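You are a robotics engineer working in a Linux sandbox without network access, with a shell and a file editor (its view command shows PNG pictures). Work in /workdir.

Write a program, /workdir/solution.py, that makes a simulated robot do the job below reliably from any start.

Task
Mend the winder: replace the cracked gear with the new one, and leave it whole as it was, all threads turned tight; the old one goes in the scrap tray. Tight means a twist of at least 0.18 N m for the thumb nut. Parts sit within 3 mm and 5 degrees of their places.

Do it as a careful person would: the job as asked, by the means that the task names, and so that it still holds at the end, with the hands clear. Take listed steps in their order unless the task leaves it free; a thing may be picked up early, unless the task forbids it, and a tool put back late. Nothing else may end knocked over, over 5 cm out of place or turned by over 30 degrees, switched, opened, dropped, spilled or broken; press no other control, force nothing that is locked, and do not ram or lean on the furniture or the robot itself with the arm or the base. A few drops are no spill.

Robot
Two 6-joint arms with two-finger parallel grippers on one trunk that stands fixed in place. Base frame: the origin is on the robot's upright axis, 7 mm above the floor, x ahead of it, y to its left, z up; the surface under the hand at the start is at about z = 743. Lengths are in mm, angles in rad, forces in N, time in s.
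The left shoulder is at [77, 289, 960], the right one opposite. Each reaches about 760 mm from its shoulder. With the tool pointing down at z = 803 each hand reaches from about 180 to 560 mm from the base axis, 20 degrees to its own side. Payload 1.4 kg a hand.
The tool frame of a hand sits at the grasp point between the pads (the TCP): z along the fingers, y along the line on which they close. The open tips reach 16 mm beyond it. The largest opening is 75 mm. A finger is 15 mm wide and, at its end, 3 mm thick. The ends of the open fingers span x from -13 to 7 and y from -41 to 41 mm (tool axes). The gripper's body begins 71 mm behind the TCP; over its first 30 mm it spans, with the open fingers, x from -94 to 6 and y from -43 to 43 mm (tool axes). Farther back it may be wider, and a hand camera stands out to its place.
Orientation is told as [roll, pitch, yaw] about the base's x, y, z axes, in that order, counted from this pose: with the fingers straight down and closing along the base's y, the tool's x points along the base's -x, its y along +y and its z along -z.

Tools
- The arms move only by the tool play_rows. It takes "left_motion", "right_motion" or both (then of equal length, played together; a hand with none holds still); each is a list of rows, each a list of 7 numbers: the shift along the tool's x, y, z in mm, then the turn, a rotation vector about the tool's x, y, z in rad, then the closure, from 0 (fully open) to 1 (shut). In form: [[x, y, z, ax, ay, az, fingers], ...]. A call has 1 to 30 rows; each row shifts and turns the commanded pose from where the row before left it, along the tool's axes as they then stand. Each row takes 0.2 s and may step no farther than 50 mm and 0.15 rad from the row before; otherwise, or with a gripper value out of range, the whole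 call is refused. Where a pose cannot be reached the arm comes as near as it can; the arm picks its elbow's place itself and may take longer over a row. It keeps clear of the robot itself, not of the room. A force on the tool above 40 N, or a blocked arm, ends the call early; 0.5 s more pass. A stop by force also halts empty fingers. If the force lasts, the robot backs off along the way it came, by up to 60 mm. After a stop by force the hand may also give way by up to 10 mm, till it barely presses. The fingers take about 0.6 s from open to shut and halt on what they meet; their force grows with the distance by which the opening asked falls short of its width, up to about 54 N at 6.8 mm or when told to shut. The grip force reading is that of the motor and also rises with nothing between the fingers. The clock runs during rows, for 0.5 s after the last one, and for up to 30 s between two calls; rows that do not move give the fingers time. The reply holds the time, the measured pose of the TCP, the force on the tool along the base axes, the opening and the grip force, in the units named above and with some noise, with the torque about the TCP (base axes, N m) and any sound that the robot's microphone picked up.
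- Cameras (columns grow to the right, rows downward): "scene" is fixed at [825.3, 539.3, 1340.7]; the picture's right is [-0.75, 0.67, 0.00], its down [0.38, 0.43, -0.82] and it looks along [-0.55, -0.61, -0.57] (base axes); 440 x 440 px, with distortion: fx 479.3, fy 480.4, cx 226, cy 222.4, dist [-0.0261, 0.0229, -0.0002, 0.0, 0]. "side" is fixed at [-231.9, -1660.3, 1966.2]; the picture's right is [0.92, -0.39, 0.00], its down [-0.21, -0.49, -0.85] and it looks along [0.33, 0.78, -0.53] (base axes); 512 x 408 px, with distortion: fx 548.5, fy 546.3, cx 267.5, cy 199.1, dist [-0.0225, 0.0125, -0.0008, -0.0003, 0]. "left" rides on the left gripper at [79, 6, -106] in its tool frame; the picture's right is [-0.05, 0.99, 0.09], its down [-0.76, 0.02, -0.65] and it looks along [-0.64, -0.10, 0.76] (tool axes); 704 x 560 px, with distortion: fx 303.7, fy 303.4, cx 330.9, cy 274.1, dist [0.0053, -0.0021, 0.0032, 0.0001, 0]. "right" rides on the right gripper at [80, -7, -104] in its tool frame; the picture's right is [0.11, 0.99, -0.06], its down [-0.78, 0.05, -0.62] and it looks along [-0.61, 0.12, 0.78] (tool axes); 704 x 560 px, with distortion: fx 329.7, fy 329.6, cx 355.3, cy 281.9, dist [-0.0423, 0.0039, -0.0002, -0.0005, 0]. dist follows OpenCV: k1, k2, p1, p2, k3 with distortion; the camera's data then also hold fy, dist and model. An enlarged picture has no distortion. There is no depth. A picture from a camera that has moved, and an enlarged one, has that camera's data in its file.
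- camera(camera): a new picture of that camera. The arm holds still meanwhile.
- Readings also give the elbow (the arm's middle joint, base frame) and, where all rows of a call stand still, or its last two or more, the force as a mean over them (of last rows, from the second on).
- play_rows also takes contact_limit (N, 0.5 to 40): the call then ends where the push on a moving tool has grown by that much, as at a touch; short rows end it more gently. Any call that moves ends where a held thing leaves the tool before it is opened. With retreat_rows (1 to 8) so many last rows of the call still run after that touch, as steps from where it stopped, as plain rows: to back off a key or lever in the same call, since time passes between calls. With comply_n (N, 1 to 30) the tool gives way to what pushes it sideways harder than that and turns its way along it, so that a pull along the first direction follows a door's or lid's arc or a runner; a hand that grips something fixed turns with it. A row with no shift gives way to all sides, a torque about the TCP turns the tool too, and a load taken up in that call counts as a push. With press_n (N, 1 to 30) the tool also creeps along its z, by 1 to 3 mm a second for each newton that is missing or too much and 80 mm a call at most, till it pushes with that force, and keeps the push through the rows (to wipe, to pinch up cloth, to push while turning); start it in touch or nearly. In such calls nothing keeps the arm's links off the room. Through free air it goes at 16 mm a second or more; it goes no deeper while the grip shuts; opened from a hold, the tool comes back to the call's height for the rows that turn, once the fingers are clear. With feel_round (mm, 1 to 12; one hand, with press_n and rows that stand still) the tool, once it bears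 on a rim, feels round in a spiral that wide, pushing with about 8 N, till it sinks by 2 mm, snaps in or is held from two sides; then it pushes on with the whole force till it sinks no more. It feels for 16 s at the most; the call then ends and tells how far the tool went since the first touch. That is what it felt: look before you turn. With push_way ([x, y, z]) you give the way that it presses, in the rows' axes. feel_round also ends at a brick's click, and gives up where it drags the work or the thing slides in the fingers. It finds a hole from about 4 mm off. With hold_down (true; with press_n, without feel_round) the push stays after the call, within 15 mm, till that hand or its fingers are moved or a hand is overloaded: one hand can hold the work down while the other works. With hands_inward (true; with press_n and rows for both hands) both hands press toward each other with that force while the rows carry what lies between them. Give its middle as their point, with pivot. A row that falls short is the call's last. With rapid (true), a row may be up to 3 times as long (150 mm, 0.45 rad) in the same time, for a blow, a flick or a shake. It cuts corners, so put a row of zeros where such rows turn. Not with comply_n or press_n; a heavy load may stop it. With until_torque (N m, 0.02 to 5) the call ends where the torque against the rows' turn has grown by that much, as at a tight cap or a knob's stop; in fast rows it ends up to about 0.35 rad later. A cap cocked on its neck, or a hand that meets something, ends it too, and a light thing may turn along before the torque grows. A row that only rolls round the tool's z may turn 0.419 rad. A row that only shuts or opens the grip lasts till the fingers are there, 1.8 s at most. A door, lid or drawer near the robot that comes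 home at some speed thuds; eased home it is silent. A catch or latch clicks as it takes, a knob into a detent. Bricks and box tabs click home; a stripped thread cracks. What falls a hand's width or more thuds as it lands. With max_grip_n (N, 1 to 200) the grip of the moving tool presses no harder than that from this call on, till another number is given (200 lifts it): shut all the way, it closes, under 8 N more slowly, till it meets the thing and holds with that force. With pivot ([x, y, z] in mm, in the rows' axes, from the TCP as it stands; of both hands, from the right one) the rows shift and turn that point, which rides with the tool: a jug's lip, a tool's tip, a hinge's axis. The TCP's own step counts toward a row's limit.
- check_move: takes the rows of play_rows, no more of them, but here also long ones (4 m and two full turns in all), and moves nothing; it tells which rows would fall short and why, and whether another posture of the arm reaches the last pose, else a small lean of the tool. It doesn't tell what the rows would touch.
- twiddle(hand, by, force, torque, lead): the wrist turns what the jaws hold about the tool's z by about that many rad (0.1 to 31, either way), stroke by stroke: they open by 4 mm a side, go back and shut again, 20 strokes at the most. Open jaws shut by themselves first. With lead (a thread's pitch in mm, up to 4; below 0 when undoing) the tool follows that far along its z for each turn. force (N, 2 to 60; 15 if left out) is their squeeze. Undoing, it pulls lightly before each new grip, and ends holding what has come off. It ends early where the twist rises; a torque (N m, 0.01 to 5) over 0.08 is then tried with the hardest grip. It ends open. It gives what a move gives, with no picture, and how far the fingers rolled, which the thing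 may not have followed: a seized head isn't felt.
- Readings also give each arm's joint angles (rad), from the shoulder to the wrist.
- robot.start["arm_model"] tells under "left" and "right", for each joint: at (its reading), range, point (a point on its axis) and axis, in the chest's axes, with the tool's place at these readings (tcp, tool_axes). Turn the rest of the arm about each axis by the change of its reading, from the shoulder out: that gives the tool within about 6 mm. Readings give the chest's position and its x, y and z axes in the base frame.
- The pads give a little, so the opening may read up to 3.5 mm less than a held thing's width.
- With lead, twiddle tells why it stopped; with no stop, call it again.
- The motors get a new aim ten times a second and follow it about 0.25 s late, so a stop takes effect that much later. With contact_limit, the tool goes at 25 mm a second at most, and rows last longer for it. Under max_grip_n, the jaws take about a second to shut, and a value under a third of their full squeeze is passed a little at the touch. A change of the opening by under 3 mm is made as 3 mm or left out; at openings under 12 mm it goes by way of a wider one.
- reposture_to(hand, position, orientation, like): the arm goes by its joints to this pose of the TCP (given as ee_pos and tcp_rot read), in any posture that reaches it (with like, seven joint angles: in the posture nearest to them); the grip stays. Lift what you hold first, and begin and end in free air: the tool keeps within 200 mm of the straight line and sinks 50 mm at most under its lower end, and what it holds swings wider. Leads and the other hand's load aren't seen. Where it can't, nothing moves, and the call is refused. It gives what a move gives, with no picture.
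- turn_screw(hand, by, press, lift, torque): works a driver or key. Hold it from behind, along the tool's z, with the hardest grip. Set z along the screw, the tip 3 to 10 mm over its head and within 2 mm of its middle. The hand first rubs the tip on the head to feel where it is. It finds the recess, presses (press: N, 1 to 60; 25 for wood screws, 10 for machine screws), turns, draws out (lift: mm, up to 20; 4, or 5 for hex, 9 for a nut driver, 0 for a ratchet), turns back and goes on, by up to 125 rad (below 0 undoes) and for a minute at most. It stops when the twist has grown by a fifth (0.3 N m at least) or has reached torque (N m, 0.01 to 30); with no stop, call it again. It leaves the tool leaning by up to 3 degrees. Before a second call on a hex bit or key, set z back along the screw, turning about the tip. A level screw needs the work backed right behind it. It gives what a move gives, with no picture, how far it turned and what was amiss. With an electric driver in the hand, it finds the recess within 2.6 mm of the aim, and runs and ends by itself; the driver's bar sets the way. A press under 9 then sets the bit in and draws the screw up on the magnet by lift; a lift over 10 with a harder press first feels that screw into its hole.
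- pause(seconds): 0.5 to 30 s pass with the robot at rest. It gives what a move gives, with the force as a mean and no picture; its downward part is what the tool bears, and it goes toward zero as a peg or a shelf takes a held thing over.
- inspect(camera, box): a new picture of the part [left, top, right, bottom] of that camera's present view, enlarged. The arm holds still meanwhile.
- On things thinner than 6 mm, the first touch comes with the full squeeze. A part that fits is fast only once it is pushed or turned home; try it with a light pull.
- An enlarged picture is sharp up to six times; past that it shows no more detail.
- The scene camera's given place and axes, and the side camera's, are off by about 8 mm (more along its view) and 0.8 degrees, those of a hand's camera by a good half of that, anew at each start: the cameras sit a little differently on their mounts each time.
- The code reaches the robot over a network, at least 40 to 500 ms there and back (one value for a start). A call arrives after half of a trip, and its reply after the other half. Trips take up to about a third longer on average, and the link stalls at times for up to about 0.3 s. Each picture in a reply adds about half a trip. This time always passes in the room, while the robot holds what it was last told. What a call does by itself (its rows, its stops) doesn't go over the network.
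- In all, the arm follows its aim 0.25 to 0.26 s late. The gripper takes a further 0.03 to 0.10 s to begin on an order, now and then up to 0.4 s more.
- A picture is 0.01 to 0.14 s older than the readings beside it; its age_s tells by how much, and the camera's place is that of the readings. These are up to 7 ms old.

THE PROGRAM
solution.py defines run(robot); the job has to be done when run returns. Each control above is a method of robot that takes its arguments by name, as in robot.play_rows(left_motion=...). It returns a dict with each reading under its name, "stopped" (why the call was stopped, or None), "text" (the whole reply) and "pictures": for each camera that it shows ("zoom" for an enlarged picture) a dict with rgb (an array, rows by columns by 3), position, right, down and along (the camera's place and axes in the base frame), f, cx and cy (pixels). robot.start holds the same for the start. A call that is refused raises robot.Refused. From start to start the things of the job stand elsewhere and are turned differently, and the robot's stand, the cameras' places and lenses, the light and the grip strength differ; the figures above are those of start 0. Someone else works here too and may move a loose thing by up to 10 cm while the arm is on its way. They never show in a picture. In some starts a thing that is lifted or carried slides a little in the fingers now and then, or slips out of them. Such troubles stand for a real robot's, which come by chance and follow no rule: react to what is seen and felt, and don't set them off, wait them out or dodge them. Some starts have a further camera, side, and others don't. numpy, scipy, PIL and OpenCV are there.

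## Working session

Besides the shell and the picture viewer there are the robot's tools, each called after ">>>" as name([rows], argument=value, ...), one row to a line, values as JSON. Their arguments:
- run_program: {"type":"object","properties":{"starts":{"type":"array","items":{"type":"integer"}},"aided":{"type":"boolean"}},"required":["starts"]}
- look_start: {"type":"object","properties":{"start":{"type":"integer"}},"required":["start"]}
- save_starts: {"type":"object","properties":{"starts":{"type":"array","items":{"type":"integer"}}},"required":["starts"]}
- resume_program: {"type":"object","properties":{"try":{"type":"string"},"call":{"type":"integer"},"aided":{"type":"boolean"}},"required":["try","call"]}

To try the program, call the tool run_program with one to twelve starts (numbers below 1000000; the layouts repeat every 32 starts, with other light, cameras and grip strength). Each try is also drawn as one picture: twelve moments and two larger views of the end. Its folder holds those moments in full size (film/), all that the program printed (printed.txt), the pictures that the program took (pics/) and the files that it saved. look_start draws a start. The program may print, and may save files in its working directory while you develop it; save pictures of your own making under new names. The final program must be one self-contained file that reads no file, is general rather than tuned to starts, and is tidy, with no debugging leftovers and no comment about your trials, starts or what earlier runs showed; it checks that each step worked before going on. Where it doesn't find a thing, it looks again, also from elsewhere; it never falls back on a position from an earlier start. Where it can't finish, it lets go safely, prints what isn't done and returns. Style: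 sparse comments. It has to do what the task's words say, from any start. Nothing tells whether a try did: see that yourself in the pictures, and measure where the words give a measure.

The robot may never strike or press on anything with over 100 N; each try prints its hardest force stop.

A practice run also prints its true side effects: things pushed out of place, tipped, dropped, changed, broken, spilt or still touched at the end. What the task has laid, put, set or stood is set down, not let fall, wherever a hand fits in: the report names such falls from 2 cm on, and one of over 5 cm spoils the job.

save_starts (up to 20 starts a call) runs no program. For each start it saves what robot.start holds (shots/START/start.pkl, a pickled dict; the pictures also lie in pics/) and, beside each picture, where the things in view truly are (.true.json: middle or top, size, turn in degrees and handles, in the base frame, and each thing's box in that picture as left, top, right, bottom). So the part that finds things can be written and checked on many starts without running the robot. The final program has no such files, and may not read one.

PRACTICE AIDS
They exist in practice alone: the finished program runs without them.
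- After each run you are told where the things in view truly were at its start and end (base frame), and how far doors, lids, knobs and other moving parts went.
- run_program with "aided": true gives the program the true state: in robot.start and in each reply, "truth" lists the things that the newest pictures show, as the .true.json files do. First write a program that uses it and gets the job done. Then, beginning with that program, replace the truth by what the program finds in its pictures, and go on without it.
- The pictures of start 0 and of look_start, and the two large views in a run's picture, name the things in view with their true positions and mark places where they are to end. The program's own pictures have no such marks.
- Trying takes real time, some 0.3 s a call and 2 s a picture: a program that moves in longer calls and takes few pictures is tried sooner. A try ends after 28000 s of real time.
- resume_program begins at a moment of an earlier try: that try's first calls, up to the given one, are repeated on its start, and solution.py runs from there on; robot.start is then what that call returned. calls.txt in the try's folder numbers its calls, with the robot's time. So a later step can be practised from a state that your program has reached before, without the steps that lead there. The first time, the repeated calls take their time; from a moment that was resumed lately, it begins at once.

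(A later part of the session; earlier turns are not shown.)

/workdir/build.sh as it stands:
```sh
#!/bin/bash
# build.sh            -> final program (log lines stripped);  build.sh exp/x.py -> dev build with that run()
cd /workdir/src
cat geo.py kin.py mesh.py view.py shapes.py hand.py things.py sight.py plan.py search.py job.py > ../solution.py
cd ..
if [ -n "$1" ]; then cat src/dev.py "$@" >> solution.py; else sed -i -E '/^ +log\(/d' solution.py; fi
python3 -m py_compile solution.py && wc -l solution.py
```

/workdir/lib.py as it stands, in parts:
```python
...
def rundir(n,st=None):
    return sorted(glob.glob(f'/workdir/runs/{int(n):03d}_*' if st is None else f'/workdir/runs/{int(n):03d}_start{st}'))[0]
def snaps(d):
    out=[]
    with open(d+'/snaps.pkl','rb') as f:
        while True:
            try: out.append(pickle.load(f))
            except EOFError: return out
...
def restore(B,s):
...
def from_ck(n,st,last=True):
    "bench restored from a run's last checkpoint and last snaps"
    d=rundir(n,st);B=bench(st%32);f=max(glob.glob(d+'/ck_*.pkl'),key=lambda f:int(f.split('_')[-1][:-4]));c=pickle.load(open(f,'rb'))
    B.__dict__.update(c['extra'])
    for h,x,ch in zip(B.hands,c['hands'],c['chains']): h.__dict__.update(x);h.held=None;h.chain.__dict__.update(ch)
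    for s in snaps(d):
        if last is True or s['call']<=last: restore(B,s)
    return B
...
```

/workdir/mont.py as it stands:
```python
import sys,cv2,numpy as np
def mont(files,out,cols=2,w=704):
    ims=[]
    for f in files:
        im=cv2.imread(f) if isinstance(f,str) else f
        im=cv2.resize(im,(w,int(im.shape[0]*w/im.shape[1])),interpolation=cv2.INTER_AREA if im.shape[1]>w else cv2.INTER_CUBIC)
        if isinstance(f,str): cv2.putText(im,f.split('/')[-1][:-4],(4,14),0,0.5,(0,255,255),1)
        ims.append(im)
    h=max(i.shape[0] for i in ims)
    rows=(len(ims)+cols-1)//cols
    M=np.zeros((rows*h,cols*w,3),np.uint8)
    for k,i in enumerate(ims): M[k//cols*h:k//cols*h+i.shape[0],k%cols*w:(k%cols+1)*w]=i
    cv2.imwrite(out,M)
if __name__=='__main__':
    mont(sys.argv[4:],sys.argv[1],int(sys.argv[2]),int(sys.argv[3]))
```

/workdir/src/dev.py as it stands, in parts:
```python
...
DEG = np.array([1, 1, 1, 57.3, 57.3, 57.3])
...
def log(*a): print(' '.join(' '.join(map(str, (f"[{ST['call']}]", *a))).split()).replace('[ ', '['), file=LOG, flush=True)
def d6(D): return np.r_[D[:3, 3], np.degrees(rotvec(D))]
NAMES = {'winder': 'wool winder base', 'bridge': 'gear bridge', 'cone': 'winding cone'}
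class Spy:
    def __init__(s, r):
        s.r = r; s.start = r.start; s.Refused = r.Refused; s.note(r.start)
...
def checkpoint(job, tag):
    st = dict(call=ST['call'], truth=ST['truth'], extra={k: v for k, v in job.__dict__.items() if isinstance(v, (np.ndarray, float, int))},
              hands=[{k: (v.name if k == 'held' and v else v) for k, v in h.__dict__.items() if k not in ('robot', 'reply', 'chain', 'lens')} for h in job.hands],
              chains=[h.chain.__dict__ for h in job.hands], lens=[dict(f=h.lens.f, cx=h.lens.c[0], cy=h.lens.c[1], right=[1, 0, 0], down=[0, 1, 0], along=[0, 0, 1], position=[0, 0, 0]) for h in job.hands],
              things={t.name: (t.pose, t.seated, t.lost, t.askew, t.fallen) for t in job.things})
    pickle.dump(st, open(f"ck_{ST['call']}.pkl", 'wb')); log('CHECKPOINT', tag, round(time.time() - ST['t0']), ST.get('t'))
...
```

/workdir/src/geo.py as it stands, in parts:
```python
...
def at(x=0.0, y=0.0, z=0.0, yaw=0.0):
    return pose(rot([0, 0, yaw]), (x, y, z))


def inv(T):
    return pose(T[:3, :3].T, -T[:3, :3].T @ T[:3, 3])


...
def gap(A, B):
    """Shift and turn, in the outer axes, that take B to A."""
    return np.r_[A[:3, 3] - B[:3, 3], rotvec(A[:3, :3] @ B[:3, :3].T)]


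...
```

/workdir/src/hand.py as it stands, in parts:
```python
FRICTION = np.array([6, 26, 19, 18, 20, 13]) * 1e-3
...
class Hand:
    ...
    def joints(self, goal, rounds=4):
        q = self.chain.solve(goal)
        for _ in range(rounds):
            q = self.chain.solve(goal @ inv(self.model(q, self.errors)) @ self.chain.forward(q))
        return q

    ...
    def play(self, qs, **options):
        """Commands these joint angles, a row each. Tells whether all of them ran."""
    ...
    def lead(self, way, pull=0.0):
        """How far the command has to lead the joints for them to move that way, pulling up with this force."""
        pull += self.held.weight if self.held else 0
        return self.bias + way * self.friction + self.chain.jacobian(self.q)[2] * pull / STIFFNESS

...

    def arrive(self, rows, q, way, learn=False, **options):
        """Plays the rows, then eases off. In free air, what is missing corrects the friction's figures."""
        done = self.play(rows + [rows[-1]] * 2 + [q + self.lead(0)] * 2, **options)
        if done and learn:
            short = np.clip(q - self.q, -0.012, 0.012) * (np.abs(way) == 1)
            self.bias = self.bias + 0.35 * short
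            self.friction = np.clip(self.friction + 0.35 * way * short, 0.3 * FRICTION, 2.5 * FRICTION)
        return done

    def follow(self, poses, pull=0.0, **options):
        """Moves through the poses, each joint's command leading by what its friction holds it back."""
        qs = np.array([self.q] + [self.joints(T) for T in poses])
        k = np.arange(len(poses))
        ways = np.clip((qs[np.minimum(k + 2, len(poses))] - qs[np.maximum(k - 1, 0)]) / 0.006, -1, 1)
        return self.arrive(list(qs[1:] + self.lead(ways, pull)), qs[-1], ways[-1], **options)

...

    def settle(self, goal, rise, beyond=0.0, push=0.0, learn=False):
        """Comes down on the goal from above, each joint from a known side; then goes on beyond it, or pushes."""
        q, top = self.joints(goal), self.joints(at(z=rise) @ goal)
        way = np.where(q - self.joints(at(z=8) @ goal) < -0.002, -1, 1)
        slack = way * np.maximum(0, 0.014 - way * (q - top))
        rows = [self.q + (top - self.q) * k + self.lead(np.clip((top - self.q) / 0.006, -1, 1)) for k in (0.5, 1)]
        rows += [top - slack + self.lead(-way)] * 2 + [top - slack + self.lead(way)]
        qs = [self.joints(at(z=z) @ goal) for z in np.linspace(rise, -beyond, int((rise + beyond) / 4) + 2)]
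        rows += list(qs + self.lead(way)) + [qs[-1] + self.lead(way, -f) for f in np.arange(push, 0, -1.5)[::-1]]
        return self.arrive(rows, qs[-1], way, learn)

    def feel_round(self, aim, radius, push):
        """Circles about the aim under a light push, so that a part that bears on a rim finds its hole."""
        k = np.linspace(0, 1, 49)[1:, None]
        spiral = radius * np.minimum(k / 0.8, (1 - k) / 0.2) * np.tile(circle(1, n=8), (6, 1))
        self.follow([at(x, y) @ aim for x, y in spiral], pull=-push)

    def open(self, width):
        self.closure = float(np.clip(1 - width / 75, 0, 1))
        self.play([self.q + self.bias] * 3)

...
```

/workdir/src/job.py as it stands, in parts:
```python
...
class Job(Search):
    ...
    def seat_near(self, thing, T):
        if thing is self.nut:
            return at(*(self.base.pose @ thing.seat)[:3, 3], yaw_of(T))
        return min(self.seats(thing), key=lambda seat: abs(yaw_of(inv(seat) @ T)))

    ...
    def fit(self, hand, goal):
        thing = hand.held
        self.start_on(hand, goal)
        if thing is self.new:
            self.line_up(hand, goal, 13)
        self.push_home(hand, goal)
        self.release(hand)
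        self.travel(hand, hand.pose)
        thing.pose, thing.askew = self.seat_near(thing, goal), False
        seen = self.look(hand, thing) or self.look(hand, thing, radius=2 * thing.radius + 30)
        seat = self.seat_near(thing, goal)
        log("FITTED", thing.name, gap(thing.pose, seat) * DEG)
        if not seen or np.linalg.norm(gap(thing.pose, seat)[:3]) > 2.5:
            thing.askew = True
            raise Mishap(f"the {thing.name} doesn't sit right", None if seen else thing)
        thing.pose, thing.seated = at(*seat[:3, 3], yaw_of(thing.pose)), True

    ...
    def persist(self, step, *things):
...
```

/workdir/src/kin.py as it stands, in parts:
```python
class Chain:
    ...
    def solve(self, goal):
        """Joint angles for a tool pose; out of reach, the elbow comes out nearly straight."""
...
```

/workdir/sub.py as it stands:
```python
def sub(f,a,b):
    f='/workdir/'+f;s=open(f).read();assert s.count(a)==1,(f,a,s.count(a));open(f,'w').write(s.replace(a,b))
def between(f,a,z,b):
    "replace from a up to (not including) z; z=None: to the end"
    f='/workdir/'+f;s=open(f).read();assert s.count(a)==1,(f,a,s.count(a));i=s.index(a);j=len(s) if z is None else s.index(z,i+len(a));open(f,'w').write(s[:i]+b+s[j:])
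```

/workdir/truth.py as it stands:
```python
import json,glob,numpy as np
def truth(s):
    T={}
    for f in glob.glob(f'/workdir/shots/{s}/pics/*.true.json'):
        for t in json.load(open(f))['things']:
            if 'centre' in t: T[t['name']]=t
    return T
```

View /tmp/m.png

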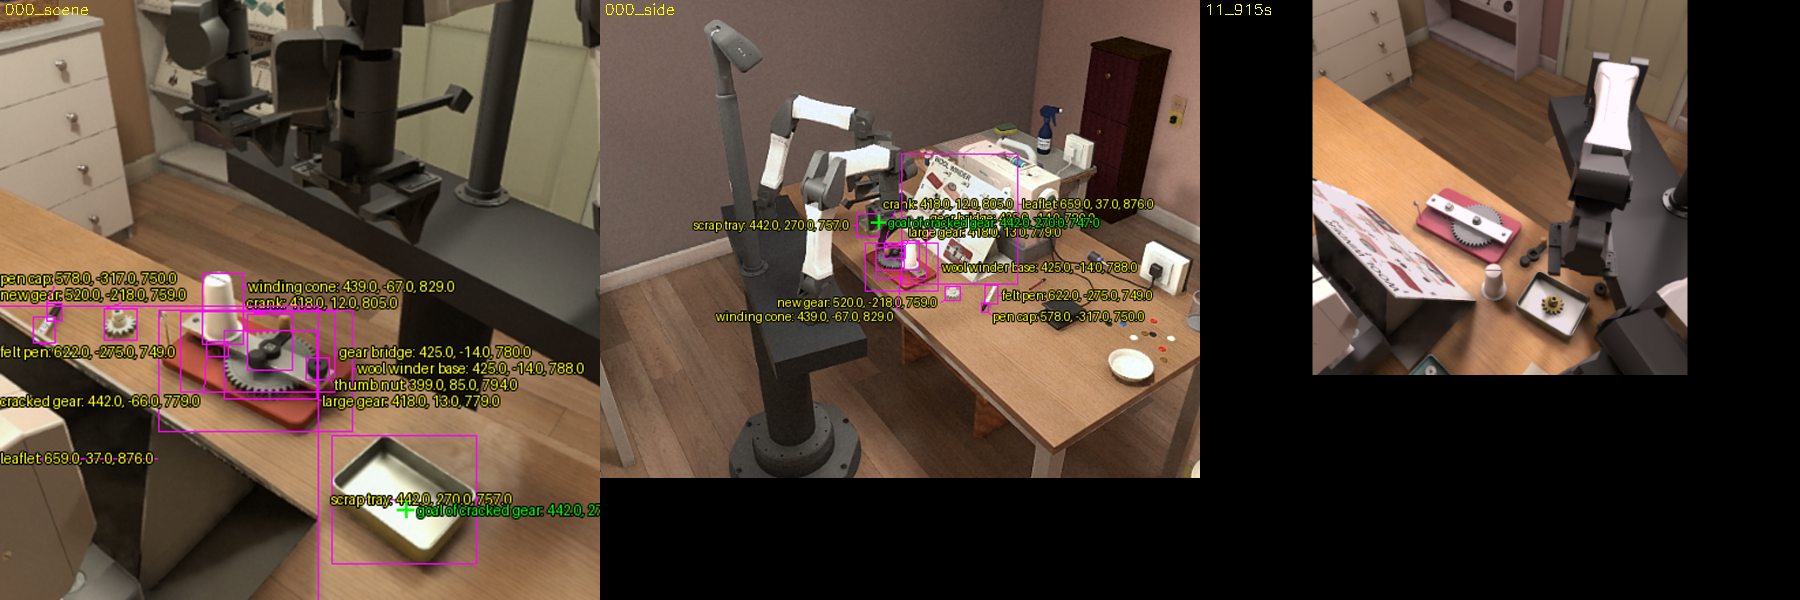

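```bash
cd /workdir && awk -F'[][]' '$2>=325 && $2<=425' runs/029_start193/log.txt | cut -c1-190 | head -75
```

```text
[326] LOOK right bridge True M 0.76 [0.1 1.4 1.6 0. -0.1 0. ] [361.4 21.4 -2. ] y22.5 t0.7 TRUE [360 20 0] y23 t0
[329] LOOK right crank True M 0.74 [0.4 -3.8 -1.7 -0.7 -0. -0.1] [-179.3 11.6 -0.3] y15.0 t0.3 TRUE [-181 12 0] y15 t0
[333] LOOK right bridge True M 0.82 [0.5 4.1 3.7 0.3 -0. 0.2] [359. 22.8 0.2] y22.6 t0.4 TRUE [360 20 0] y23 t0
[333] reach miss [-6.3 -9.34 22. -0.4 0.08 -0.99]
[335] LOOK right bridge True M 0.87 [-1.7 -2.4 0.2 0.1 0.1 -0.2] [360.6 20.3 0.4] y22.4 t0.4 TRUE [360 20 0] y23 t0
[335] reach miss [-5.1 0.11 1.89 -0.29 0.16 0.12]
[337] LOOK right bridge True M 0.88 [-2.1 -2.9 -0. -0.1 0. -0.1] [362.7 17.4 0.4] y22.2 t0.4 TRUE [361 17 0] y23 t0
[337] reach miss [-5.56 4.97 0.29 0.66 1. 0.23]
[339] LOOK right bridge True M 0.78 [-3.1 -3.1 -0.2 0.2 -0.1 -0.9] [364.6 13.5 0.1] y21.4 t0.3 TRUE [363 13 0] y22 t0
[339] reach miss [-0.4 3.71 0.26 -0.02 0.27 0.82]
[341] LOOK right bridge True M 0.80 [1.1 2.5 0.1 -0. -0.1 0.3] [362.6 15.4 0.3] y21.7 t0.3 TRUE [362 13 0] y22 t0
[341] reach miss [-5.54 -2.89 0.2 0.22 0.59 -0.48]
[343] LOOK right bridge True M 0.80 [0.5 -0.3 -0.4 0.1 -0.1 0. ] [363. 15.7 -0.1] y21.7 t0.1 TRUE [363 14 0] y22 t0
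[343] reach miss [-6.87 0.46 0.52 0.22 1.34 -0.02]
[344] MISHAP the fingers don't get round the bridge
[350] LOOK right bridge True M 0.79 [0.4 -0.2 -1.6 -0.5 0.1 0.2] [363.4 16. -1.8] y21.9 t0.6 TRUE [363 14 0] y22 t0
[353] LOOK right crank True M 0.70 [0.4 -4.4 -2.2 -0.8 0. -0.2] [-178.7 11.4 -0.8] y14.9 t0.3 TRUE [-181 12 0] y15 t0
[357] LOOK right bridge True M 0.81 [0. 0.9 1.1 -0.3 0.4 0.2] [362.2 16. 0.9] y21.9 t0.6 TRUE [363 14 0] y22 t0
[357] reach miss [-6.3 -0.72 3.04 1.06 0.97 -0.89]
[359] LOOK right bridge True M 0.80 [0.2 0.1 -0.9 0. 0. -0. ] [362.1 16.2 0. ] y21.9 t0.6 TRUE [363 14 0] y22 t0
[359] reach miss [-5.87 -2.14 0.25 0.11 0.97 -0.28]
[361] LOOK right bridge True M 0.78 [0.3 0.1 -0.3 -0.2 0.2 -0. ] [362.1 16.5 -0.3] y21.8 t0.9 TRUE [363 14 0] y22 t0
[361] reach miss [-4.88 -4.97 0.35 0.01 0.47 -0.17]
[363] LOOK right bridge True M 0.81 [0.1 0.7 -0.3 0.2 -0.1 0.1] [361.5 16.9 -0.6] y21.9 t0.7 TRUE [363 14 0] y22 t0
[363] reach miss [-4.31 -3.8 0.37 -0.23 0.59 -0.54]
[365] LOOK right bridge True M 0.81 [-0.9 -1.7 0.4 0.1 -0.3 -0.2] [362.8 15.4 -0.2] y21.8 t0.4 TRUE [363 14 0] y22 t0
[365] reach miss [3.21 4.65 -0.09 0.14 -0.24 0.24]
[367] LOOK right bridge True M 0.84 [0.8 0.7 -0.2 0. -0.2 -0. ] [362.4 16.4 -0.4] y21.7 t0.3 TRUE [363 14 0] y22 t0
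[367] reach miss [1.19 -0.57 0.1 -0.01 -0.21 -0.11]
[369] lift 0 [4.02 -1.9 1.89 -0.31 -0.87 0.09]
[370] LOOK right bridge True M 0.83 [0.9 0.7 0.7 0.1 -0.1 -0.3] [358.8 14. 15.6] y21.4 t0.9 TRUE [359 11 14] y21 t1
[372] LOOK right bridge True W 0.65 [-0.2 1.6 -1.3 0. 0.5 0.1] M 0.77 [0. -0.4 -0.2 -0.4 0.6 -0. ] [-10.5 15.6 55.6] y0.3 t0.8 TRUE [-12 16 54] y0 t1
[374] LOOK right bridge True W 0.70 [0.1 -1.1 0. -0. 0.4 -0.2] M 0.80 [-0. 0.2 1.2 -1.5 -1.3 -0.2] [-9.7 12.5 52.7] y-0.2 t0.7 TRUE [-10 13 53] y0 t1
[374] line up [8.46 13.42 -3.3 -0.06 -0.68 -0.17] [9. 53. 10. 39. 27. 20.] [8. 26. -43. 3. 7. 6.]
[376] LOOK right bridge True W 0.68 [-0.4 -0.2 0. 0. 0.2 0.1] M 0.83 [-0.1 0.1 -0. 0.1 -0.2 -0. ] [-3.9 4.5 50.4] y-0.0 t1.5 TRUE [-5 4 48] y0 t2
[376] line up [2.89 5.22 -5.65 0.59 1.4 -0.02] [7. 49. 14. 43. 23. 22.] [6. 21. -39. -2. 3. 8.]
[378] LOOK right bridge True W 0.69 [0.6 -0.2 0.5 0.1 0. 0. ] M 0.78 [0.1 -0.1 -0. -0.1 -0.1 -0. ] [-2.8 13.1 53.5] y0.0 t0.9 TRUE [-3 13 53] y0 t1
[378] line up [11.33 7.1 -2.51 0.75 -0.42 0.02] [6. 45. 18. 45. 20. 24.] [5. 17. -35. -6. -1. 9.]
[380] LOOK right bridge True W 0.69 [0.4 0. 0. 0.1 0. 0.1] M 0.81 [-0. 0.1 0.1 -0.1 0. 0. ] [-2.1 10.6 53.6] y-0.0 t1.0 TRUE [-3 11 52] y0 t1
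[380] line up [9.27 5.64 -2.38 0.85 -0.51 -0.03] [5. 40. 22. 45. 16. 25.] [5. 13. -31. -6. -4. 10.]
[382] LOOK right bridge True W 0.73 [0.5 -0.7 -0.2 0. 0. -0. ] M 0.78 [-0.1 0.2 0.1 0. 0.1 0. ] [0.4 9.6 53.2] y0.1 t0.7 TRUE [1 9 53] y0 t1
[382] line up [9.16 2.86 -2.78 0.31 -0.62 0.05] [5. 36. 27. 43. 17. 24.] [4. 9. -26. -4. -4. 10.]
[384] LOOK right bridge True W 0.70 [0.1 -0.3 0. 0. 0.1 0. ] M 0.81 [0. -0.1 -0.1 -0. -0.1 0. ] [0.2 5.5 54.2] y-0.1 t0.5 TRUE [0 5 54] y0 t1
[384] line up [5.21 1.69 -1.8 0.37 -0.36 -0.1 ] [5. 32. 31. 42. 16. 25.] [5. 5. -22. -4. -4. 10.]
[386] LOOK right bridge True W 0.69 [-0.6 -0.1 0.1 0.1 0.2 0. ] M 0.80 [0. -0. -0.3 0.4 0.2 0. ] [-1.6 4.3 46.4] y0.3 t0.7 TRUE [-3 4 46] y0 t1
[386] START ON bridge [3.53 3.01 13.44 0.66 -0.16 0.29] [-2.8 -0.9 -1.6]
[389] LOOK right bridge True W 0.70 [-0.4 1.1 -0.3 -0. 0. 0.2] M 0.83 [-0.1 0.1 0.3 0.4 0.2 -0. ] [-2.7 3.5 50.6] y0.1 t1.0 TRUE [-3 3 49] y0 t1
[389] START ON bridge [2.36 3.75 17.58 0.42 0.87 0.15] [1.6 0.5 -3.2]
[392] LOOK right bridge True W 0.71 [-0.4 -0.2 0.1 0.1 -0.1 -0. ] M 0.83 [-0. 0.1 0. 0.1 -0.1 0.1] [-1.6 7. 69. ] y0.1 t1.2 TRUE [-2 7 68] y0 t1
[394] LOOK right bridge True W 0.70 [-0.2 -0.2 -0.2 0. -0. -0.1] M 0.83 [0. -0.1 -0.1 -0. -0. -0.1] [0. 5.8 54.6] y-0.1 t0.4 TRUE [0 5 55] y0 t1
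[394] line up [5.43 1.92 -1.39 0.24 -0.35 -0.14] [5. 31. 31. 38. 16. 25.] [5. -3. -14. -8. -5. 10.]
[396] LOOK right bridge True W 0.71 [-0. -0. -0.1 -0. -0. 0. ] M 0.84 [0.1 0. -0. 0. -0. 0. ] [0.5 4. 56.4] y0.0 t0.5 TRUE [1 4 57] y0 t0
[396] line up [3.88 0.9 0.41 0.09 -0.48 0.02] [5. 29. 35. 38. 17. 25.] [4. -5. -10. -7. -3. 10.]
[398] LOOK right bridge True W 0.69 [0.2 -0.1 0. 0. -0.1 -0. ] M 0.83 [-0.1 -0.1 -0.1 -0.1 0.1 0. ] [-0.2 1.3 56.4] y0.0 t0.2 TRUE [-1 1 56] y0 t0
[398] line up [1.17 0.67 0.42 0.14 0.08 0.03] [5. 29. 37. 38. 17. 24.] [4. -5. -8. -8. -3. 10.]
[400] LOOK right bridge True W 0.70 [0.2 0.1 -0.1 0. -0.1 0. ] M 0.81 [-0. 0. 0. 0. 0. 0.] [-0.7 0.3 56. ] y-0.1 t0.3 TRUE [-1 0 56] y0 t1
[400] line up [0. 0.74 -0.04 0.15 -0.2 -0.07] [4. 29. 36. 38. 18. 26.] [4. -5. -8. -7. -3. 11.]
[402] LOOK right bridge True W 0.70 [0.2 -0.7 0.1 0.1 0. -0.1] M 0.77 [0.2 -0.3 -0.2 0.2 -0.3 -0. ] [0.7 0.6 42.2] y0.0 t0.8 TRUE [0 1 42] y0 t1
[402] START ON bridge [0.83 -0.45 9.24 0.55 -0.52 0. ] [-3.7 -2.2 -3.3]
[404] LOOK right bridge True W 0.67 [-0.2 -0.8 -0.2 0.1 0.2 -0.2] M 0.77 [-0. 0. 0.2 -0.1 0.2 0. ] [1.4 0. 32.7] y-0.4 t0.1 TRUE [0 0 33] y0 t0
[404] push home 0 0 [0.49 -1.28 -0.3 0.03 0.09 -0.44] [-1.7 0.5 -2. ]
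[408] LOOK right bridge True W 0.71 [0. -0. 0.3 0.2 0.1 0. ] M 0.82 [0.9 -2.1 -1.5 -0.2 -0. -0.5] [2.3 0.1 31.5] y-0.5 t0.2 TRUE [0 0 33] y0 t0
[408] FITTED bridge [0.87 -2.08 -1.49 -0.19 -0.04 -0.45]
[408] MISHAP the bridge doesn't sit right
[413] LOOK right crank True M 0.73 [-0.3 -2.2 -2.2 -0.7 0.1 0.1] [-181.1 11.6 -0.8] y15.2 t0.3 TRUE [-181 12 0] y15 t0
[417] LOOK right bridge True W 0.72 [0.1 -1.2 0.3 0.1 -0.1 -0.2] M 0.72 [-1. 1.5 1.5 -1. 4.4 0.1] [0.5 -0.4 33. ] y-0.3 t4.5 TRUE [0 0 33] y0 t0
[417] reach miss [6. -1.73 36.2 1.22 -5.92 0.05]
[419] LOOK right bridge True W 0.74 [0.3 -0.5 -0.3 -0. -0.2 -0. ] M 0.81 [-0.2 0.3 0.2 -0.3 0.7 -0.1] [0.2 -0.5 33.2] y-0.4 t5.2 TRUE [0 0 33] y0 t0
[419] reach miss [-2.66 -0.67 -1.68 0.35 -0.71 0.42]
[421] LOOK right bridge True W 0.71 [0.1 0.3 -0. -0.1 -0.4 0.1] M 0.81 [-0.1 -0.1 -0.2 -0.4 0.3 0.1] [0.3 -0.6 32.9] y-0.4 t5.6 TRUE [0 0 33] y0 t0
[421] reach miss [-0.89 -0.5 -1.41 0.47 -0.22 -0.23]
[423] lift 0 [-3.09 -0.85 -4.73 -0.31 0.75 0. ]
[424] LOOK right bridge True W 0.71 [1.3 -0.5 -0.3 0. 0.4 0.1] M 0.76 [0.1 -0.8 -0.3 0.9 -3.4 0.4] [1.6 3. 75. ] y0.0 t1.3 TRUE [1 4 75] y0 t1
```

```bash
cd /workdir && grep -E "square|FITTED|CHECKPOINT" runs/029_start206/log.txt | cut -c1-120; awk -F'[][]' '$2>=505 && $2<=575' runs/029_start206/log.txt | cut -c1-170 | head -60
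```

```text
[44] square [0.62 0.24 0.2 0.32 0.31 0.22 0.23]
[44] CHECKPOINT find the winder 86 69.5
[44] CHECKPOINT fetch the new gear 86 69.5
[64] CHECKPOINT take off the cone 146 114.2
[85] CHECKPOINT take off the crank 205 166.8
[191] CHECKPOINT take off the thumb nut 631 449.8
[216] CHECKPOINT take off the bridge 690 506.4
[249] CHECKPOINT put the cracked gear in the scrap tray 773 588.5
[266] square [0.37 0.29 0.23 0.65 0.26 0.29 0.32]
[282] FITTED new gear [-0.08 0.21 0.37 0.14 -0.14 0.19]
[282] CHECKPOINT fit the new gear 847 647.2
[316] FITTED bridge [0.27 -0.29 -0.36 0.21 -0.16 -0.02]
[316] CHECKPOINT put back the bridge 924 713.2
[462] CHECKPOINT screw on the thumb nut 1465 1080.9
[492] FITTED crank [0.2 -0.33 0.02 0.18 -0.06 0.65]
[492] CHECKPOINT put back the crank 1535 1137.5
[578] FITTED cone [-0.58 -0.11 -0.36 -0.05 0.16 0.63]
[578] CHECKPOINT put back the cone 1983 1361.8
[588] CHECKPOINT check the work 2007 1384.4
[589] CHECKPOINT take the hands clear 2011 1391.3
[506] lift 0 [-4.61 1.09 0.02 0.03 -0.09 0.02]
[507] LOOK right cone True M 0.61 [0.2 1.3 -0.1 0.2 -0.1 1.6] [392.9 84.5 19. ] y-42.6 t0.4 TRUE [390 85 18] y-43 t0
[509] LOOK right cone True W 0.72 [-1. 0.7 0. -0. -0. 0.3] M 0.65 [-0. -0. -0.1 -0. 0.1 -0.8] [53.2 2.3 59. ] y-1.4 t0.2 TRUE [53 2 60] y-1 t0
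[511] LOOK right cone True W 0.72 [1. -2.1 -0.1 -0. -0. -0.2] M 0.65 [-0. -0. 0. -0. -0.1 -0.2] [57. 4.6 53.8] y-0.6 t0.3 TRUE [58 4 54] y0 t0
[511] line up [4.48 -2.28 -2.21 0.24 -0.12 -0.32] [7. 23. 35. 26. 23. 17.] [4. -16. 12. -8. 2. 1.]
[513] LOOK right cone True W 0.70 [-0. 0.3 -0.2 0.1 -0.1 0.2] M 0.65 [0. 0. -0. -0. 0. 0.5] [53.8 4.6 56.8] y0.4 t0.4 TRUE [54 4 57] y0 t1
[513] line up [4.62 0.94 0.77 0.3 -0.32 0.57] [8. 20. 39. 27. 21. 15.] [5. -19. 16. -8. 0. -1.]
[515] LOOK right cone True W 0.70 [-0.5 0.3 -0. -0. -0. 0.1] M 0.66 [0. 0. -0. 0. -0. -0.5] [57.7 -2.3 54.4] y-0.7 t0.9 TRUE [57 -2 55] y0 t1
[515] line up [-2.45 -2.55 -1.59 -0.56 0.75 -0.33] [9. 16. 43. 31. 22. 14.] [6. -23. 20. -13. 1. -1.]
[517] LOOK right cone True W 0.70 [0.2 0.2 0.1 0.1 -0. 0.1] M 0.68 [0. 0. 0. -0. -0. 0.] [54. 1.5 53.7] y-0.3 t0.2 TRUE [54 1 54] y0 t0
[517] line up [1.55 0.94 -2.29 0.18 -0.04 -0.28] [10. 13. 46. 30. 21. 14.] [7. -26. 23. -12. -0. -1.]
[519] LOOK right cone True W 0.71 [-0.4 -0.3 -0.5 -0. 0. 0. ] M 0.66 [0.1 0. -0. 0.1 -0.1 0.2] [56.1 -2.6 52.8] y0.3 t0.7 TRUE [56 -3 53] y1 t1
[519] line up [-2.64 -0.9 -3.22 -0.27 0.62 0.74] [10. 10. 47. 34. 20. 14.] [7. -29. 24. -15. -1. -2.]
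[521] LOOK right cone True W 0.70 [-0.4 0.7 0.2 0. -0.1 0.1] M 0.66 [0. -0. -0. -0. -0. -0.2] [55.6 -3.2 52.6] y-0.5 t0.7 TRUE [55 -3 53] y0 t1
[521] line up [-3.21 -0.43 -3.36 -0.39 0.54 -0.38] [9. 8. 47. 36. 20. 14.] [6. -31. 24. -17. -1. -1.]
[523] LOOK right cone True W 0.70 [0.4 -0.2 0.2 -0. -0.1 -0.1] M 0.68 [0. 0. -0. -0. 0. -0.5] [54.3 1. 43.8] y-0.6 t0.6 TRUE [55 0 44] y0 t1
[523] START ON cone [1.04 0.64 1.78 0.4 -0.44 -0.91] [-4. -3.1 -3. ]
[525] LOOK right cone True W 0.70 [-0.1 -0.3 0.2 -0.1 -0. -0.2] M 0.69 [-0. -0. 0. -0. 0. 0.5] [54.3 1. 43.8] y0.4 t0.6 TRUE [55 0 44] y1 t1
[525] push home 0 0 [1.05 0.64 1.82 0.32 -0.45 0.11] [-0.2 -0.3 0.2]
[529] LOOK right cone True W 0.68 [-0.3 0.8 0.3 -0. -0. 0. ] M 0.69 [-1.4 -2. 1.3 -2.7 1.9 -0. ] [53.9 0.5 45.7] y3.1 t2.2 TRUE [53 1 45] y4 t2
[529] push home 2 0.04 [0.59 1.03 3.73 -1.98 0.95 2.47] [-6.3 -3.5 -2.2]
[533] LOOK right cone True W 0.68 [-0.2 0.7 0. -0. 0. 0.2] M 0.70 [-1.1 -1. 0.9 -1.4 1.4 -1.1] [53.9 0.8 47.1] y0.0 t0.8 TRUE [54 1 47] y2 t1
[533] push home 2 -0.04 [0.88 1.09 5.05 -0.78 0.29 -3.21] [-7.4 -3.6 -3. ]
[537] LOOK right cone True W 0.69 [1. -1.8 0.3 0.1 -0. -0. ] M 0.65 [-0.5 -0.2 0.1 -0.3 0.6 2.7] [54.5 4.9 52.9] y10.5 t1.2 TRUE [55 4 53] y10 t1
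[537] push home 4 0.1 [4.91 0.25 10.87 0.41 -1.13 8.36] [-6.6 -3.9 -0.9]
[541] LOOK right cone True W 0.62 [-0.7 0.9 0.3 -0.1 -0.1 0.1] M 0.64 [1.6 0.7 0.4 0.9 -1.9 -1.4] [52. 4.9 53.4] y-5.1 t3.9 TRUE [53 2 52] y-4 t4
[541] push home 4 -0.1 [5.09 2.73 11.35 1.45 -3.58 -7.18] [-5.2 -4.5 1.8]
[543] LOOK right cone True W 0.71 [-0.7 0.7 -0.2 -0.1 0.1 -0.1] M 0.66 [-0.1 0. 0. 0. 0. -0.7] [51.3 4.1 52.9] y-0.9 t0.9 TRUE [52 3 53] y1 t1
[543] push home 15 0 [4.32 3.46 10.9 0.49 -0.71 -0.96] [4.7 3.8 5.5]
[544] lift 0 [-2.09 -2.45 1.68 0.11 -0.16 -0.1 ]
[544] MISHAP the cone doesn't go home
[546] LOOK right cone True W 0.70 [0. -0.2 -1. -0.1 0.1 0.1] M 0.70 [0.1 0.1 -0. 0.1 -0.1 0.5] [54.8 0.9 54.6] y1.2 t0.2 TRUE [55 0 55] y2 t0
[548] LOOK right cone True W 0.70 [0.7 -1. -0.2 0. 0.1 -0.2] M 0.67 [-0. -0. 0. 0. -0. 0.5] [56.5 0.8 52.6] y0.9 t0.1 TRUE [57 0 53] y2 t0
[548] line up [0.67 -1.57 -3.38 -0.1 -0.07 0.18] [9. 8. 44. 32. 21. 15.] [6. -33. 21. -14. -0. -1.]
[550] LOOK right cone True W 0.69 [-0.5 0.6 -0.3 -0.1 0.1 0.1] M 0.67 [-0. 0. -0. 0. 0. 0.] [55.5 -0.3 51.6] y0.7 t0.1 TRUE [56 -1 52] y1 t0
[550] line up [-0.28 -0.5 -4.41 -0.02 -0.12 -0.02] [10. 8. 40. 28. 21. 15.] [7. -33. 17. -10. 0. -1.]
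[552] LOOK right cone True W 0.70 [0.8 -0.7 0.4 0.1 -0. -0.1] M 0.70 [0. -0. -0. -0. 0. -0.4] [54.4 0.4 55.7] y0.3 t0.1 TRUE [55 0 56] y1 t0
[552] line up [0.48 0.6 -0.35 0.03 -0.1 -0.46] [9. 8. 41. 28. 22. 16.] [6. -34. 18. -10. 1. 0.]
[554] LOOK right cone True W 0.68 [-0.1 0. 0.2 0. 0. 0.1] M 0.68 [0.1 0. -0. 0. -0.1 0.1] [54.9 -0.4 46.3] y1.1 t0.5 TRUE [55 -1 47] y2 t1
[554] START ON cone [-0.44 0.08 4.33 0.3 -0.34 0.47] [-2.4 -1.3 -2.4]
[556] LOOK right cone True W 0.68 [0.1 0. 0.6 0. 0. 0. ] M 0.70 [-0. -0. -0. -0. 0. -0.] [54. 1. 46.6] y1.0 t0.8 TRUE [55 0 47] y2 t1
[556] push home 0 0 [1.01 0.97 4.56 0.44 -0.64 0.38] [-3.1 -1.7 -1.9]
[560] LOOK right cone True W 0.62 [0. 0.2 0. -0.1 0.1 -0.1] M 0.69 [0. -0.3 0.6 -0.5 0.1 -0.5] [53.8 0.9 45.2] y3.4 t0.7 TRUE [54 0 45] y5 t1
[560] push home 2 0.04 [0.96 1.1 3.21 -0.24 -0.67 1.79] [-4.1 -3.4 -0.7]
[564] LOOK right cone True W 0.70 [-0. 0. -0.3 0.1 0. 0.2] M 0.71 [-0.6 -0.5 0.5 -0.7 0.9 1.4] [54. 0.2 44. ] y3.3 t0.2 TRUE [54 -1 45] y4 t0
[564] push home 2 -0.04 [0.22 1.01 2.02 -0.11 -0.13 -0.56] [-5.5 -3. -2.1]
[568] LOOK right cone True W 0.71 [0.1 -1. 0.8 -0. -0. -0.2] M 0.67 [0. 0.4 0.2 0.5 -0. 1.2] [53.5 3.9 53. ] y10.0 t1.9 TRUE [55 2 52] y9 t2
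[568] push home 4 0.1 [4.01 1.24 11.01 1.1 -1.57 6.68] [-5.6 -3.2 0.6]
[572] LOOK right cone True W 0.70 [-0.5 1.1 0.1 -0.1 0.1 0. ] M 0.67 [2.1 0.8 0.8 1.1 -2.7 -1.5] [53. 1.1 53.4] y1.6 t3.7 TRUE [54 -2 52] y2 t4
[572] push home 4 -0.1 [1.25 1.93 11.39 1.61 -3.31 -7.09] [-5.7 -2.9 0.7]
[574] LOOK right cone True W 0.72 [-0. -0.7 -0.8 0. 0.1 0.1] M 0.66 [0.4 0.3 0.1 0.5 -0.5 -0.7] [55.2 -0.5 41.5] y9.5 t0.1 TRUE [55 -1 42] y11 t0
[574] push home 15 0 [-0.52 -0.2 -0.49 0.05 0.08 -0.4 ] [4.2 2.6 1.5]
```

```bash
cd /workdir && grep -h "FITTED bridge" runs/02[89]_*/log.txt | cut -c1-70 | awk '{printf "%s %s %s | ", $4,$5,$6}'; echo; for s in 193 206 198 171; do echo $s; grep -h "line up" runs/029_start$s/log.txt | sed 's/line up//' | awk '{print $1,$2,$3,$4,"F",$9,$10,$11,"B",$15,$16,$17}' | awk 'NR%2==1' | head -14 | tr '\n' ';'; echo; done; for d in runs/029_*; do echo -n "$(grep -c 'reach miss' $d/log.txt)/$(grep -c 'line up' $d/log.txt)/$(grep -c 'push home' $d/log.txt) "; done
```

```text
[0.51 -0.33 -1.46 | [0.36 -0.81 -1.11 | [0.55 -0.81 -0.47 | [0.65 -0.56 -0.27 | [0.27 1.89 -1.2 | [1.54 -1.83 -1.24 | [-0.09 0.3 -0.75 | [1.1 -0.11 -0.64 | [0.47 0.15 0.42 | [0.18 -0.35 -0.45 | [0.87 -2.08 -1.49 | [0.29 0.33 -0.86 | [0.08 -0.33 -0.58 | [-0.27 -0.11 0.32 | [-0.22 0.27 -0.65 | [0.75 -0.17 -0.73 | [0.36 0.51 -1.02 | [0.82 0.03 -0.61 | [-0.39 0.14 -0.91 | [0.27 -0.29 -0.36 | 
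193
[280] [1.21 0.92 -0.77 F 34. 10. 19. B 3. -8. 1.;[284] [-0.59 0.97 -0.93 F 35. 8. 18. B 3. -10. 2.;[288] [0.38 0.79 0.06 F [7. 32. 12. B [2. 1. -6.;[374] [8.46 13.42 -3.3 F 53. 10. 39. B 26. -43. 3.;[378] [11.33 7.1 -2.51 F 45. 18. 45. B 17. -35. -6.;[382] [9.16 2.86 -2.78 F 36. 27. 43. B 9. -26. -4.;[394] [5.43 1.92 -1.39 F 31. 31. 38. B -3. -14. -8.;[398] [1.17 0.67 0.42 F 29. 37. 38. B -5. -8. -8.;[428] [0.28 0.14 0.98 F 34. 25. 27. B -2. -12. -5.;[466] [1.21 -0.68 0.03 F 29. 22. 22. B -7. 3. -7.;[614] [1. -1.41 0.69 F 31. 18. 22. B -5. 1. -6.;[618] [0.52 -0.77 0.51 F 32. 17. 19. B -4. -1. -4.;[649] [-0.06 0.48 0.5 F 30. 19. 25. B -4. 0. -4.;
206
[270] [0.11 0.42 -0.52 F 29. 22. 23. B -3. -3. 1.;[276] [-0.43 -0.01 -1.14 F 29. 22. 23. B -3. -3. 1.;[304] [1.69 0.41 1.01 F 35. 18. 19. B -1. -6. 1.;[308] [0.3 -0.57 -1.32 F 32. 22. 21. B -4. -2. -1.;[482] [1.57 -2.11 6. F 30. 26. 27. B -3. -2. 1.;[511] [4.48 -2.28 -2.21 F 23. 35. 26. B -16. 12. -8.;[515] [-2.45 -2.55 -1.59 F 16. 43. 31. B -23. 20. -13.;[519] [-2.64 -0.9 -3.22 F 10. 47. 34. B -29. 24. -15.;[548] [0.67 -1.57 -3.38 F 8. 44. 32. B -33. 21. -14.;[552] [0.48 0.6 -0.35 F 8. 41. 28. B -34. 18. -10.;
198
[272] [2.54 -1.3 0.3 F [6. 32. 18. B [2. -1. -5.;[278] [0.01 -0.27 -1.12 F 32. 16. 19. B -1. -6. 4.;[315] [4.18 -0.69 1.19 F 33. 20. 25. B -2. -5. -1.;[319] [0.63 -1.51 1.95 F 31. 26. 28. B -4. 1. -4.;[323] [1.32 3.71 -0.01 F 32. 23. 25. B -3. -3. -1.;[335] [0.86 -0.86 -0.42 F 33. 22. 23. B -7. 6. -8.;[339] [-1.53 -1.86 0.6 F [12. 34. 22. B [1. -7. 5.;[343] [-0.56 -0.28 0.3 F [12. 33. 23. B [1. -7. 6.;[355] [-1.35 -2.02 -0.02 F 35. 18. 20. B -7. 9. -14.;[359] [-0.85 -0.28 -0.14 F 35. 18. 20. B -8. 9. -13.;[390] [1.39 -0.73 0.53 F 33. 18. 17. B -10. 6. -10.;[529] [2.35 0.48 4.43 F 35. 11. 13. B -3. -3. -1.;[533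] [-0.12 -0.76 0.92 F 35. 15. 15. B -3. 1. -4.;[560] [-0.02 0.47 -0.48 F 33. 24. 20. B -6. -1. 4.;
171
[318] [3.75 -2.45 4.28 F 25. 22. 24. B -1. -3. -1.;[324] [-0.53 -0.33 0.1 F 27. 20. 21. B 1. -6. 2.;[354] [0.31 -0.11 1.64 F 34. 17. 20. B -0. -1. -2.;[388] [3.47 0.76 -0.64 F 31. 24. 31. B -12. 2. -3.;[392] [3.06 -0.65 6.42 F 32. 30. 34. B -11. 9. -6.;[396] [-0.38 2.66 -3.52 F [10. 28. 33. B [-0. -14. 12.;[569] [0.91 -0.53 1.49 F 36. 22. 29. B -7. 7. -3.;[600] [8.54 -2.91 7.02 F 27. 25. 24. B -14. 11. -9.;[604] [0.01 0.95 1.83 F 28. 29. 25. B -13. 15. -9.;[608] [-0.95 -2.21 -0.9 F 30. 25. 22. B -11. 11. -7.;
85/17/4 97/20/4 69/16/4 79/25/5 68/13/4 81/19/4 74/20/4 70/27/4 44/9/2 85/16/4 84/16/4 76/19/15 
```

```bash
cd /workdir && awk -F'[][]' '$2>=492 && $2<=507' runs/029_start206/log.txt | cut -c1-170 | head -20; grep -h TEXT runs/02[4-9]_*/log.txt | sed -E 's/^\[[0-9]+\] //; s/[0-9.]+/N/g' | cut -c1-200 | sort | uniq -c | sort -rn | head -14
```

```text
[492] LOOK left crank True W 0.78 [0.4 0.2 -0.2 -0.1 -0.3 0.1] M 0.61 [0.2 -0.3 0. 0.2 -0.1 0.6] [-26.7 0.2 42. ] y0.6 t0.2 TRUE [-27 0 42] y1 t0
[492] FITTED crank [0.2 -0.33 0.02 0.18 -0.06 0.65]
[492] CHECKPOINT put back the crank 1535 1137.5
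[495] LOOK right cone True M 0.69 [1.7 -0.2 1.3 -0. 0. 1.6] [393.3 79.9 1.5] y-44.1 t0.5 TRUE [390 81 0] y-43 t0
[498] LOOK right cone True M 0.66 [1.7 -0. 1.1 -0. -0. -0.4] [393.2 79.8 1.3] y-46.1 t0.5 TRUE [390 81 0] y-43 t0
[498] reach miss [1.41 0.26 51.94 0.3 0.29 0.16]
[500] LOOK right cone True M 0.69 [-0.3 0.1 -0.1 -0. -0. 1.8] [393.1 79.6 1.2] y-44.3 t0.5 TRUE [390 81 0] y-43 t0
[500] reach miss [2.15 0. -0.78 -0.01 0.45 -2.2 ]
[502] LOOK right cone True M 0.69 [0.1 -0. -0.2 0. 0. 0.9] [393.1 79.7 1. ] y-43.4 t0.5 TRUE [390 81 0] y-43 t0
[502] reach miss [2.27 -0.4 2.16 -0.36 -0.16 -0.93]
[504] LOOK right cone True M 0.68 [0. -0.2 0.2 -0. -0. -0.8] [393.3 79.7 1.2] y-44.2 t0.6 TRUE [390 81 0] y-43 t0
[504] reach miss [1.43 0.71 -0.44 0.05 0.02 0.55]
[506] lift 0 [-4.61 1.09 0.02 0.03 -0.09 0.02]
[507] LOOK right cone True M 0.61 [0.2 1.3 -0.1 0.2 -0.1 1.6] [392.9 84.5 19. ] y-42.6 t0.4 TRUE [390 85 18] y-43 t0
     31 TEXT play_rows ['stopped in row N (left hand): the torque grew by the amount asked; the commanded pose is now the measured one']
     17 TEXT play_rows ["right hand out of reach, approached as far as the arm can: row N (row N: the arm would meet the robot's body; short by N mm and N rad)"]
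      4 TEXT play_rows ['stopped in row N (left hand): the held thing left the tool; the commanded pose is now the measured one']
      3 TEXT play_rows ['stopped in row N (right hand): the torque grew by the amount asked; the commanded pose is now the measured one']
      3 TEXT play_rows ['stopped in row N (right hand): the held thing left the tool; the commanded pose is now the measured one']
      3 TEXT play_rows ['heard: thud, thud']
      3 TEXT play_rows ['heard: thud']
```

```bash
cd /workdir && ls runs/029_start206 | head -30 | tr '\n' ' '; sed -n '508,514p' runs/029_start206/calls.txt; cat > /tmp/t12.py <<'EOF'
from lib import *
d=rundir(29,206);B=from_ck(29,206,509)
prev=None
for s in snaps(d):
    if 509<=s['call']<=525 or 546<=s['call']<=556:
        h=restore(B,s)
        if prev is not None: print(s['call'],'q',(h.q*1e3).round(),'short',((prev-h.q)*1e3).round(),'way',w)
        tg=at(z=14)@B.seat_near(B.cone,B.cone.pose)@inv(h.grip);prev=h.joints(tg);w=((prev-h.joints(at(z=8)@tg))*1e3).round(1)
for f in sorted(glob.glob(d+'/ck_*.pkl'),key=lambda f:int(f.split('_')[-1][:-4])):
    c=pickle.load(open(f,'rb'));x=c['hands'][1];print(c['call'],(x['friction']*1e3).round(),(x['bias']*1e3).round(),((h.chain.solve(x['aim'])-x['q'])*1e3).round())
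EOF
./py /tmp/t12.py | head -40
```

```text
calls.txt ck_191.pkl ck_216.pkl ck_249.pkl ck_282.pkl ck_316.pkl ck_44.pkl ck_462.pkl ck_492.pkl ck_578.pkl ck_588.pkl ck_589.pkl ck_64.pkl ck_85.pkl film film.png log.txt pics printed.txt snaps.pkl solution.py 508 1177.3 s play_rows
509 1177.3 s inspect
510 1181.0 s play_rows
511 1181.1 s inspect
512 1184.7 s play_rows
513 1184.8 s inspect
514 1188.4 s play_rows
511 q [ 535. -865. 1062. -548.  -15.  -37.] short [  6. -10.   8.   5.  -5.  -4.] way [  0.1   6.5  21.3 -27.9  -0.   -0.1]
513 q [ 541. -865. 1051. -540.  -16.  -36.] short [ 5. -8. 17. -1. -3. -5.] way [  0.1   6.5  21.4 -27.9  -0.   -0.1]
515 q [ 543. -866. 1058. -523.  -23.  -48.] short [  2.  -8.   9. -17.   2.  -1.] way [  0.1   6.5  21.4 -27.9  -0.   -0.1]
517 q [ 543. -866. 1064. -546.  -17.  -43.] short [ 1. -7.  2.  6. -3. -0.] way [  0.1   6.5  21.4 -27.9  -0.   -0.1]
519 q [ 544. -866. 1064. -532.  -17.  -37.] short [-1. -7.  2. -7. -1. -2.] way [  0.1   6.5  21.4 -27.9  -0.   -0.1]
521 q [ 546. -867. 1066. -534.  -23.  -50.] short [-1. -5. -4. -2.  1.  1.] way [  0.1   6.4  21.5 -27.9  -0.   -0.1]
523 q [ 542. -867. 1107. -595.  -16.  -40.] short [  0.  -4. -45.  58.  -3.  -1.] way [  0.1   6.5  21.5 -27.9  -0.   -0.1]
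525 q [ 542. -867. 1106. -595.  -13.  -30.] short [  0.  -5. -43.  58.  -0.   6.] way [  0.1   6.5  21.5 -27.9  -0.   -0.1]
546 q [ 528. -927. 1181. -661.   18.  -14.] short [  14.   56. -118.  123.  -32.  -12.] way [  0.1   6.5  21.5 -27.9  -0.   -0.1]
548 q [ 528. -927. 1190. -667.   15.  -24.] short [-0. -3. -9. 12.  3.  0.] way [  0.1   8.   19.6 -27.6  -0.1  -0.1]
550 q [ 530. -930. 1197. -675.   12.  -32.] short [  1.  -0. -17.  20.   2.   1.] way [  0.1   8.   19.6 -27.6  -0.1  -0.1]
552 q [ 532. -930. 1182. -659.   13.  -33.] short [-3. -1. -2.  4.  0.  1.] way [  0.1   8.   19.6 -27.6  -0.1  -0.1]
554 q [ 531. -928. 1219. -702.   20.  -20.] short [  0.  -3. -38.  46.  -3.  -4.] way [  0.1   8.   19.6 -27.6  -0.   -0.1]
556 q [ 531. -928. 1221. -710.   19.  -22.] short [  0.  -1. -42.  56.  -4.  -6.] way [  0.1   8.   19.6 -27.6  -0.   -0.1]
44 [ 7. 28. 14. 14. 19. 14.] [ 3. -8.  1. -2. -2. -2.] [ -0. -13.  15.  -9.  10.   1.]
64 [ 6. 31. 20. 21. 22. 15.] [ 3. -5. -3. -2.  1. -1.] [  1.  -6. -11.   5.   2.  -0.]
85 [ 6. 31. 20. 21. 22. 15.] [ 3. -5. -3. -2.  1. -1.] [ -8. -21.  16.  -6.   3.   9.]
191 [ 6. 31. 20. 21. 22. 15.] [ 3. -5. -3. -2.  1. -1.] [ -8. -21.  16.  -6.   3.   9.]
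216 [ 6. 32. 18. 20. 22. 17.] [ 3. -3. -2. -2.  1.  1.] [ 2. -0. -2.  0. -2.  2.]
249 [ 6. 30. 21. 23. 22. 17.] [ 3. -2. -4.  1.  1.  1.] [ -9. -14.  15. -14.   3.  -2.]
282 [ 5. 31. 21. 21. 21. 15.] [ 2. -5. -3. -1.  0. -1.] [  4. -10.   1.  -6.  -0.  -2.]
316 [ 6. 34. 21. 20. 21. 13.] [ 3. -5. -2. -2.  0. -2.] [ 3. -6. -5.  0.  1. -2.]
462 [ 6. 34. 21. 20. 21. 13.] [ 3. -5. -2. -2.  0. -2.] [-11. -16.  18.  -7.   8.  15.]
492 [ 6. 34. 21. 20. 21. 13.] [ 3. -5. -2. -2.  0. -2.] [-11. -16.  18.  -7.   8.  15.]
578 [ 9. 12. 37. 24. 22. 16.] [  6. -39.  22. -14.   1.   0.] [  6. -57.  54. -26.   1.  -0.]
588 [ 9. 12. 37. 24. 22. 16.] [  6. -39.  22. -14.   1.   0.] [  3. -41. 110. -49.   1.   5.]
589 [ 9. 12. 37. 24. 22. 16.] [  6. -39.  22. -14.   1.   0.] [-16. -38.  14.  -2.   7.   8.]
```

```bash
cd /workdir && cat > /tmp/e.py <<'EOF'
from sub import *
between('src/hand.py','    def arrive(self','    def follow(self','''    def learn(self, start, q, way):
        """Corrects the friction's figures by what the joints missed on their way through free air."""
        short = np.clip(q - self.q, -0.015, 0.015) * (np.abs(way) == 1) * (way * (q - start) > 0)
        log("LEARN", self.side, q, way, (1e3 * (q - start)).round(), (1e3 * (q - self.q)).round(), (1e3 * (self.bias + way * self.friction)).round())
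        self.bias = self.bias + 0.35 * short
        self.friction = np.clip(self.friction + 0.35 * way * short, 0.3 * FRICTION, 2.5 * FRICTION)

    def arrive(self, rows, q, way, learn=False, **options):
        """Plays the rows, then eases off."""
        start = self.q
        done = self.play(rows + [rows[-1]] * 2 + [q + self.lead(0)] * 2, **options)
        if done and learn:
            self.learn(start, q, way)
        return done

''')
between('src/hand.py','    def settle(self','    def feel_round(self','''    def settle(self, goal, rise, beyond=0.0, push=0.0, learn=False):
        """Comes down on the goal from above, each joint from a known side; then goes on beyond it, or pushes."""
        start, q, top = self.q, self.joints(goal), self.joints(at(z=rise) @ goal)
        way = np.where(q - self.joints(at(z=8) @ goal) < -0.002, -1, 1)
        rows = [start + (top - start) * k + self.lead(np.clip((top - start) / 0.006, -1, 1)) for k in (0.5, 1)]
        top -= way * np.maximum(0, 0.014 - way * (q - top))
        if not self.play(rows + [top + self.lead(-way)] * 2):
            return False
        if learn:
            self.learn(start, top, -way)
        qs = [top, *[self.joints(at(z=z) @ goal) for z in np.linspace(rise, -beyond, int((rise + beyond) / 4) + 2)]]
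        rows = list(qs + self.lead(way)) + [qs[-1] + self.lead(way, -f) for f in np.arange(push, 0, -1.5)[::-1]]
        return self.arrive(rows, qs[-1], way, learn)

''')
sub('src/job.py','''        log("FITTED", thing.name, gap(thing.pose, seat) * DEG)
        if not seen or np.linalg.norm(gap(thing.pose, seat)[:3]) > 2.5:''','''        miss = gap(thing.pose, seat)
        log("FITTED", thing.name, miss * DEG)
        if not seen or miss[2] > 2.2 or np.linalg.norm(miss[:3]) > 4:''')
EOF
./py /tmp/e.py; grep -n "settle\|arrive" exp/mc*.py | head; cat > exp/short.py <<'EOF'
import traceback
# takes cone and crank off and puts them back, twice
def run(robot):
    job = Job(Spy(robot))
    try:
        job.persist(job.survey); checkpoint(job, 'survey')
        for k in range(2):
            for step in ((job.take_off, job.cone), (job.take_off, job.crank), (job.refit, job.crank), (job.refit, job.cone)):
                job.persist(*step)
        log('ALL DONE')
    except Exception: log('FAILED', traceback.format_exc()[-500:])
EOF
./build.sh exp/short.py
```

```text
2033 solution.py
```

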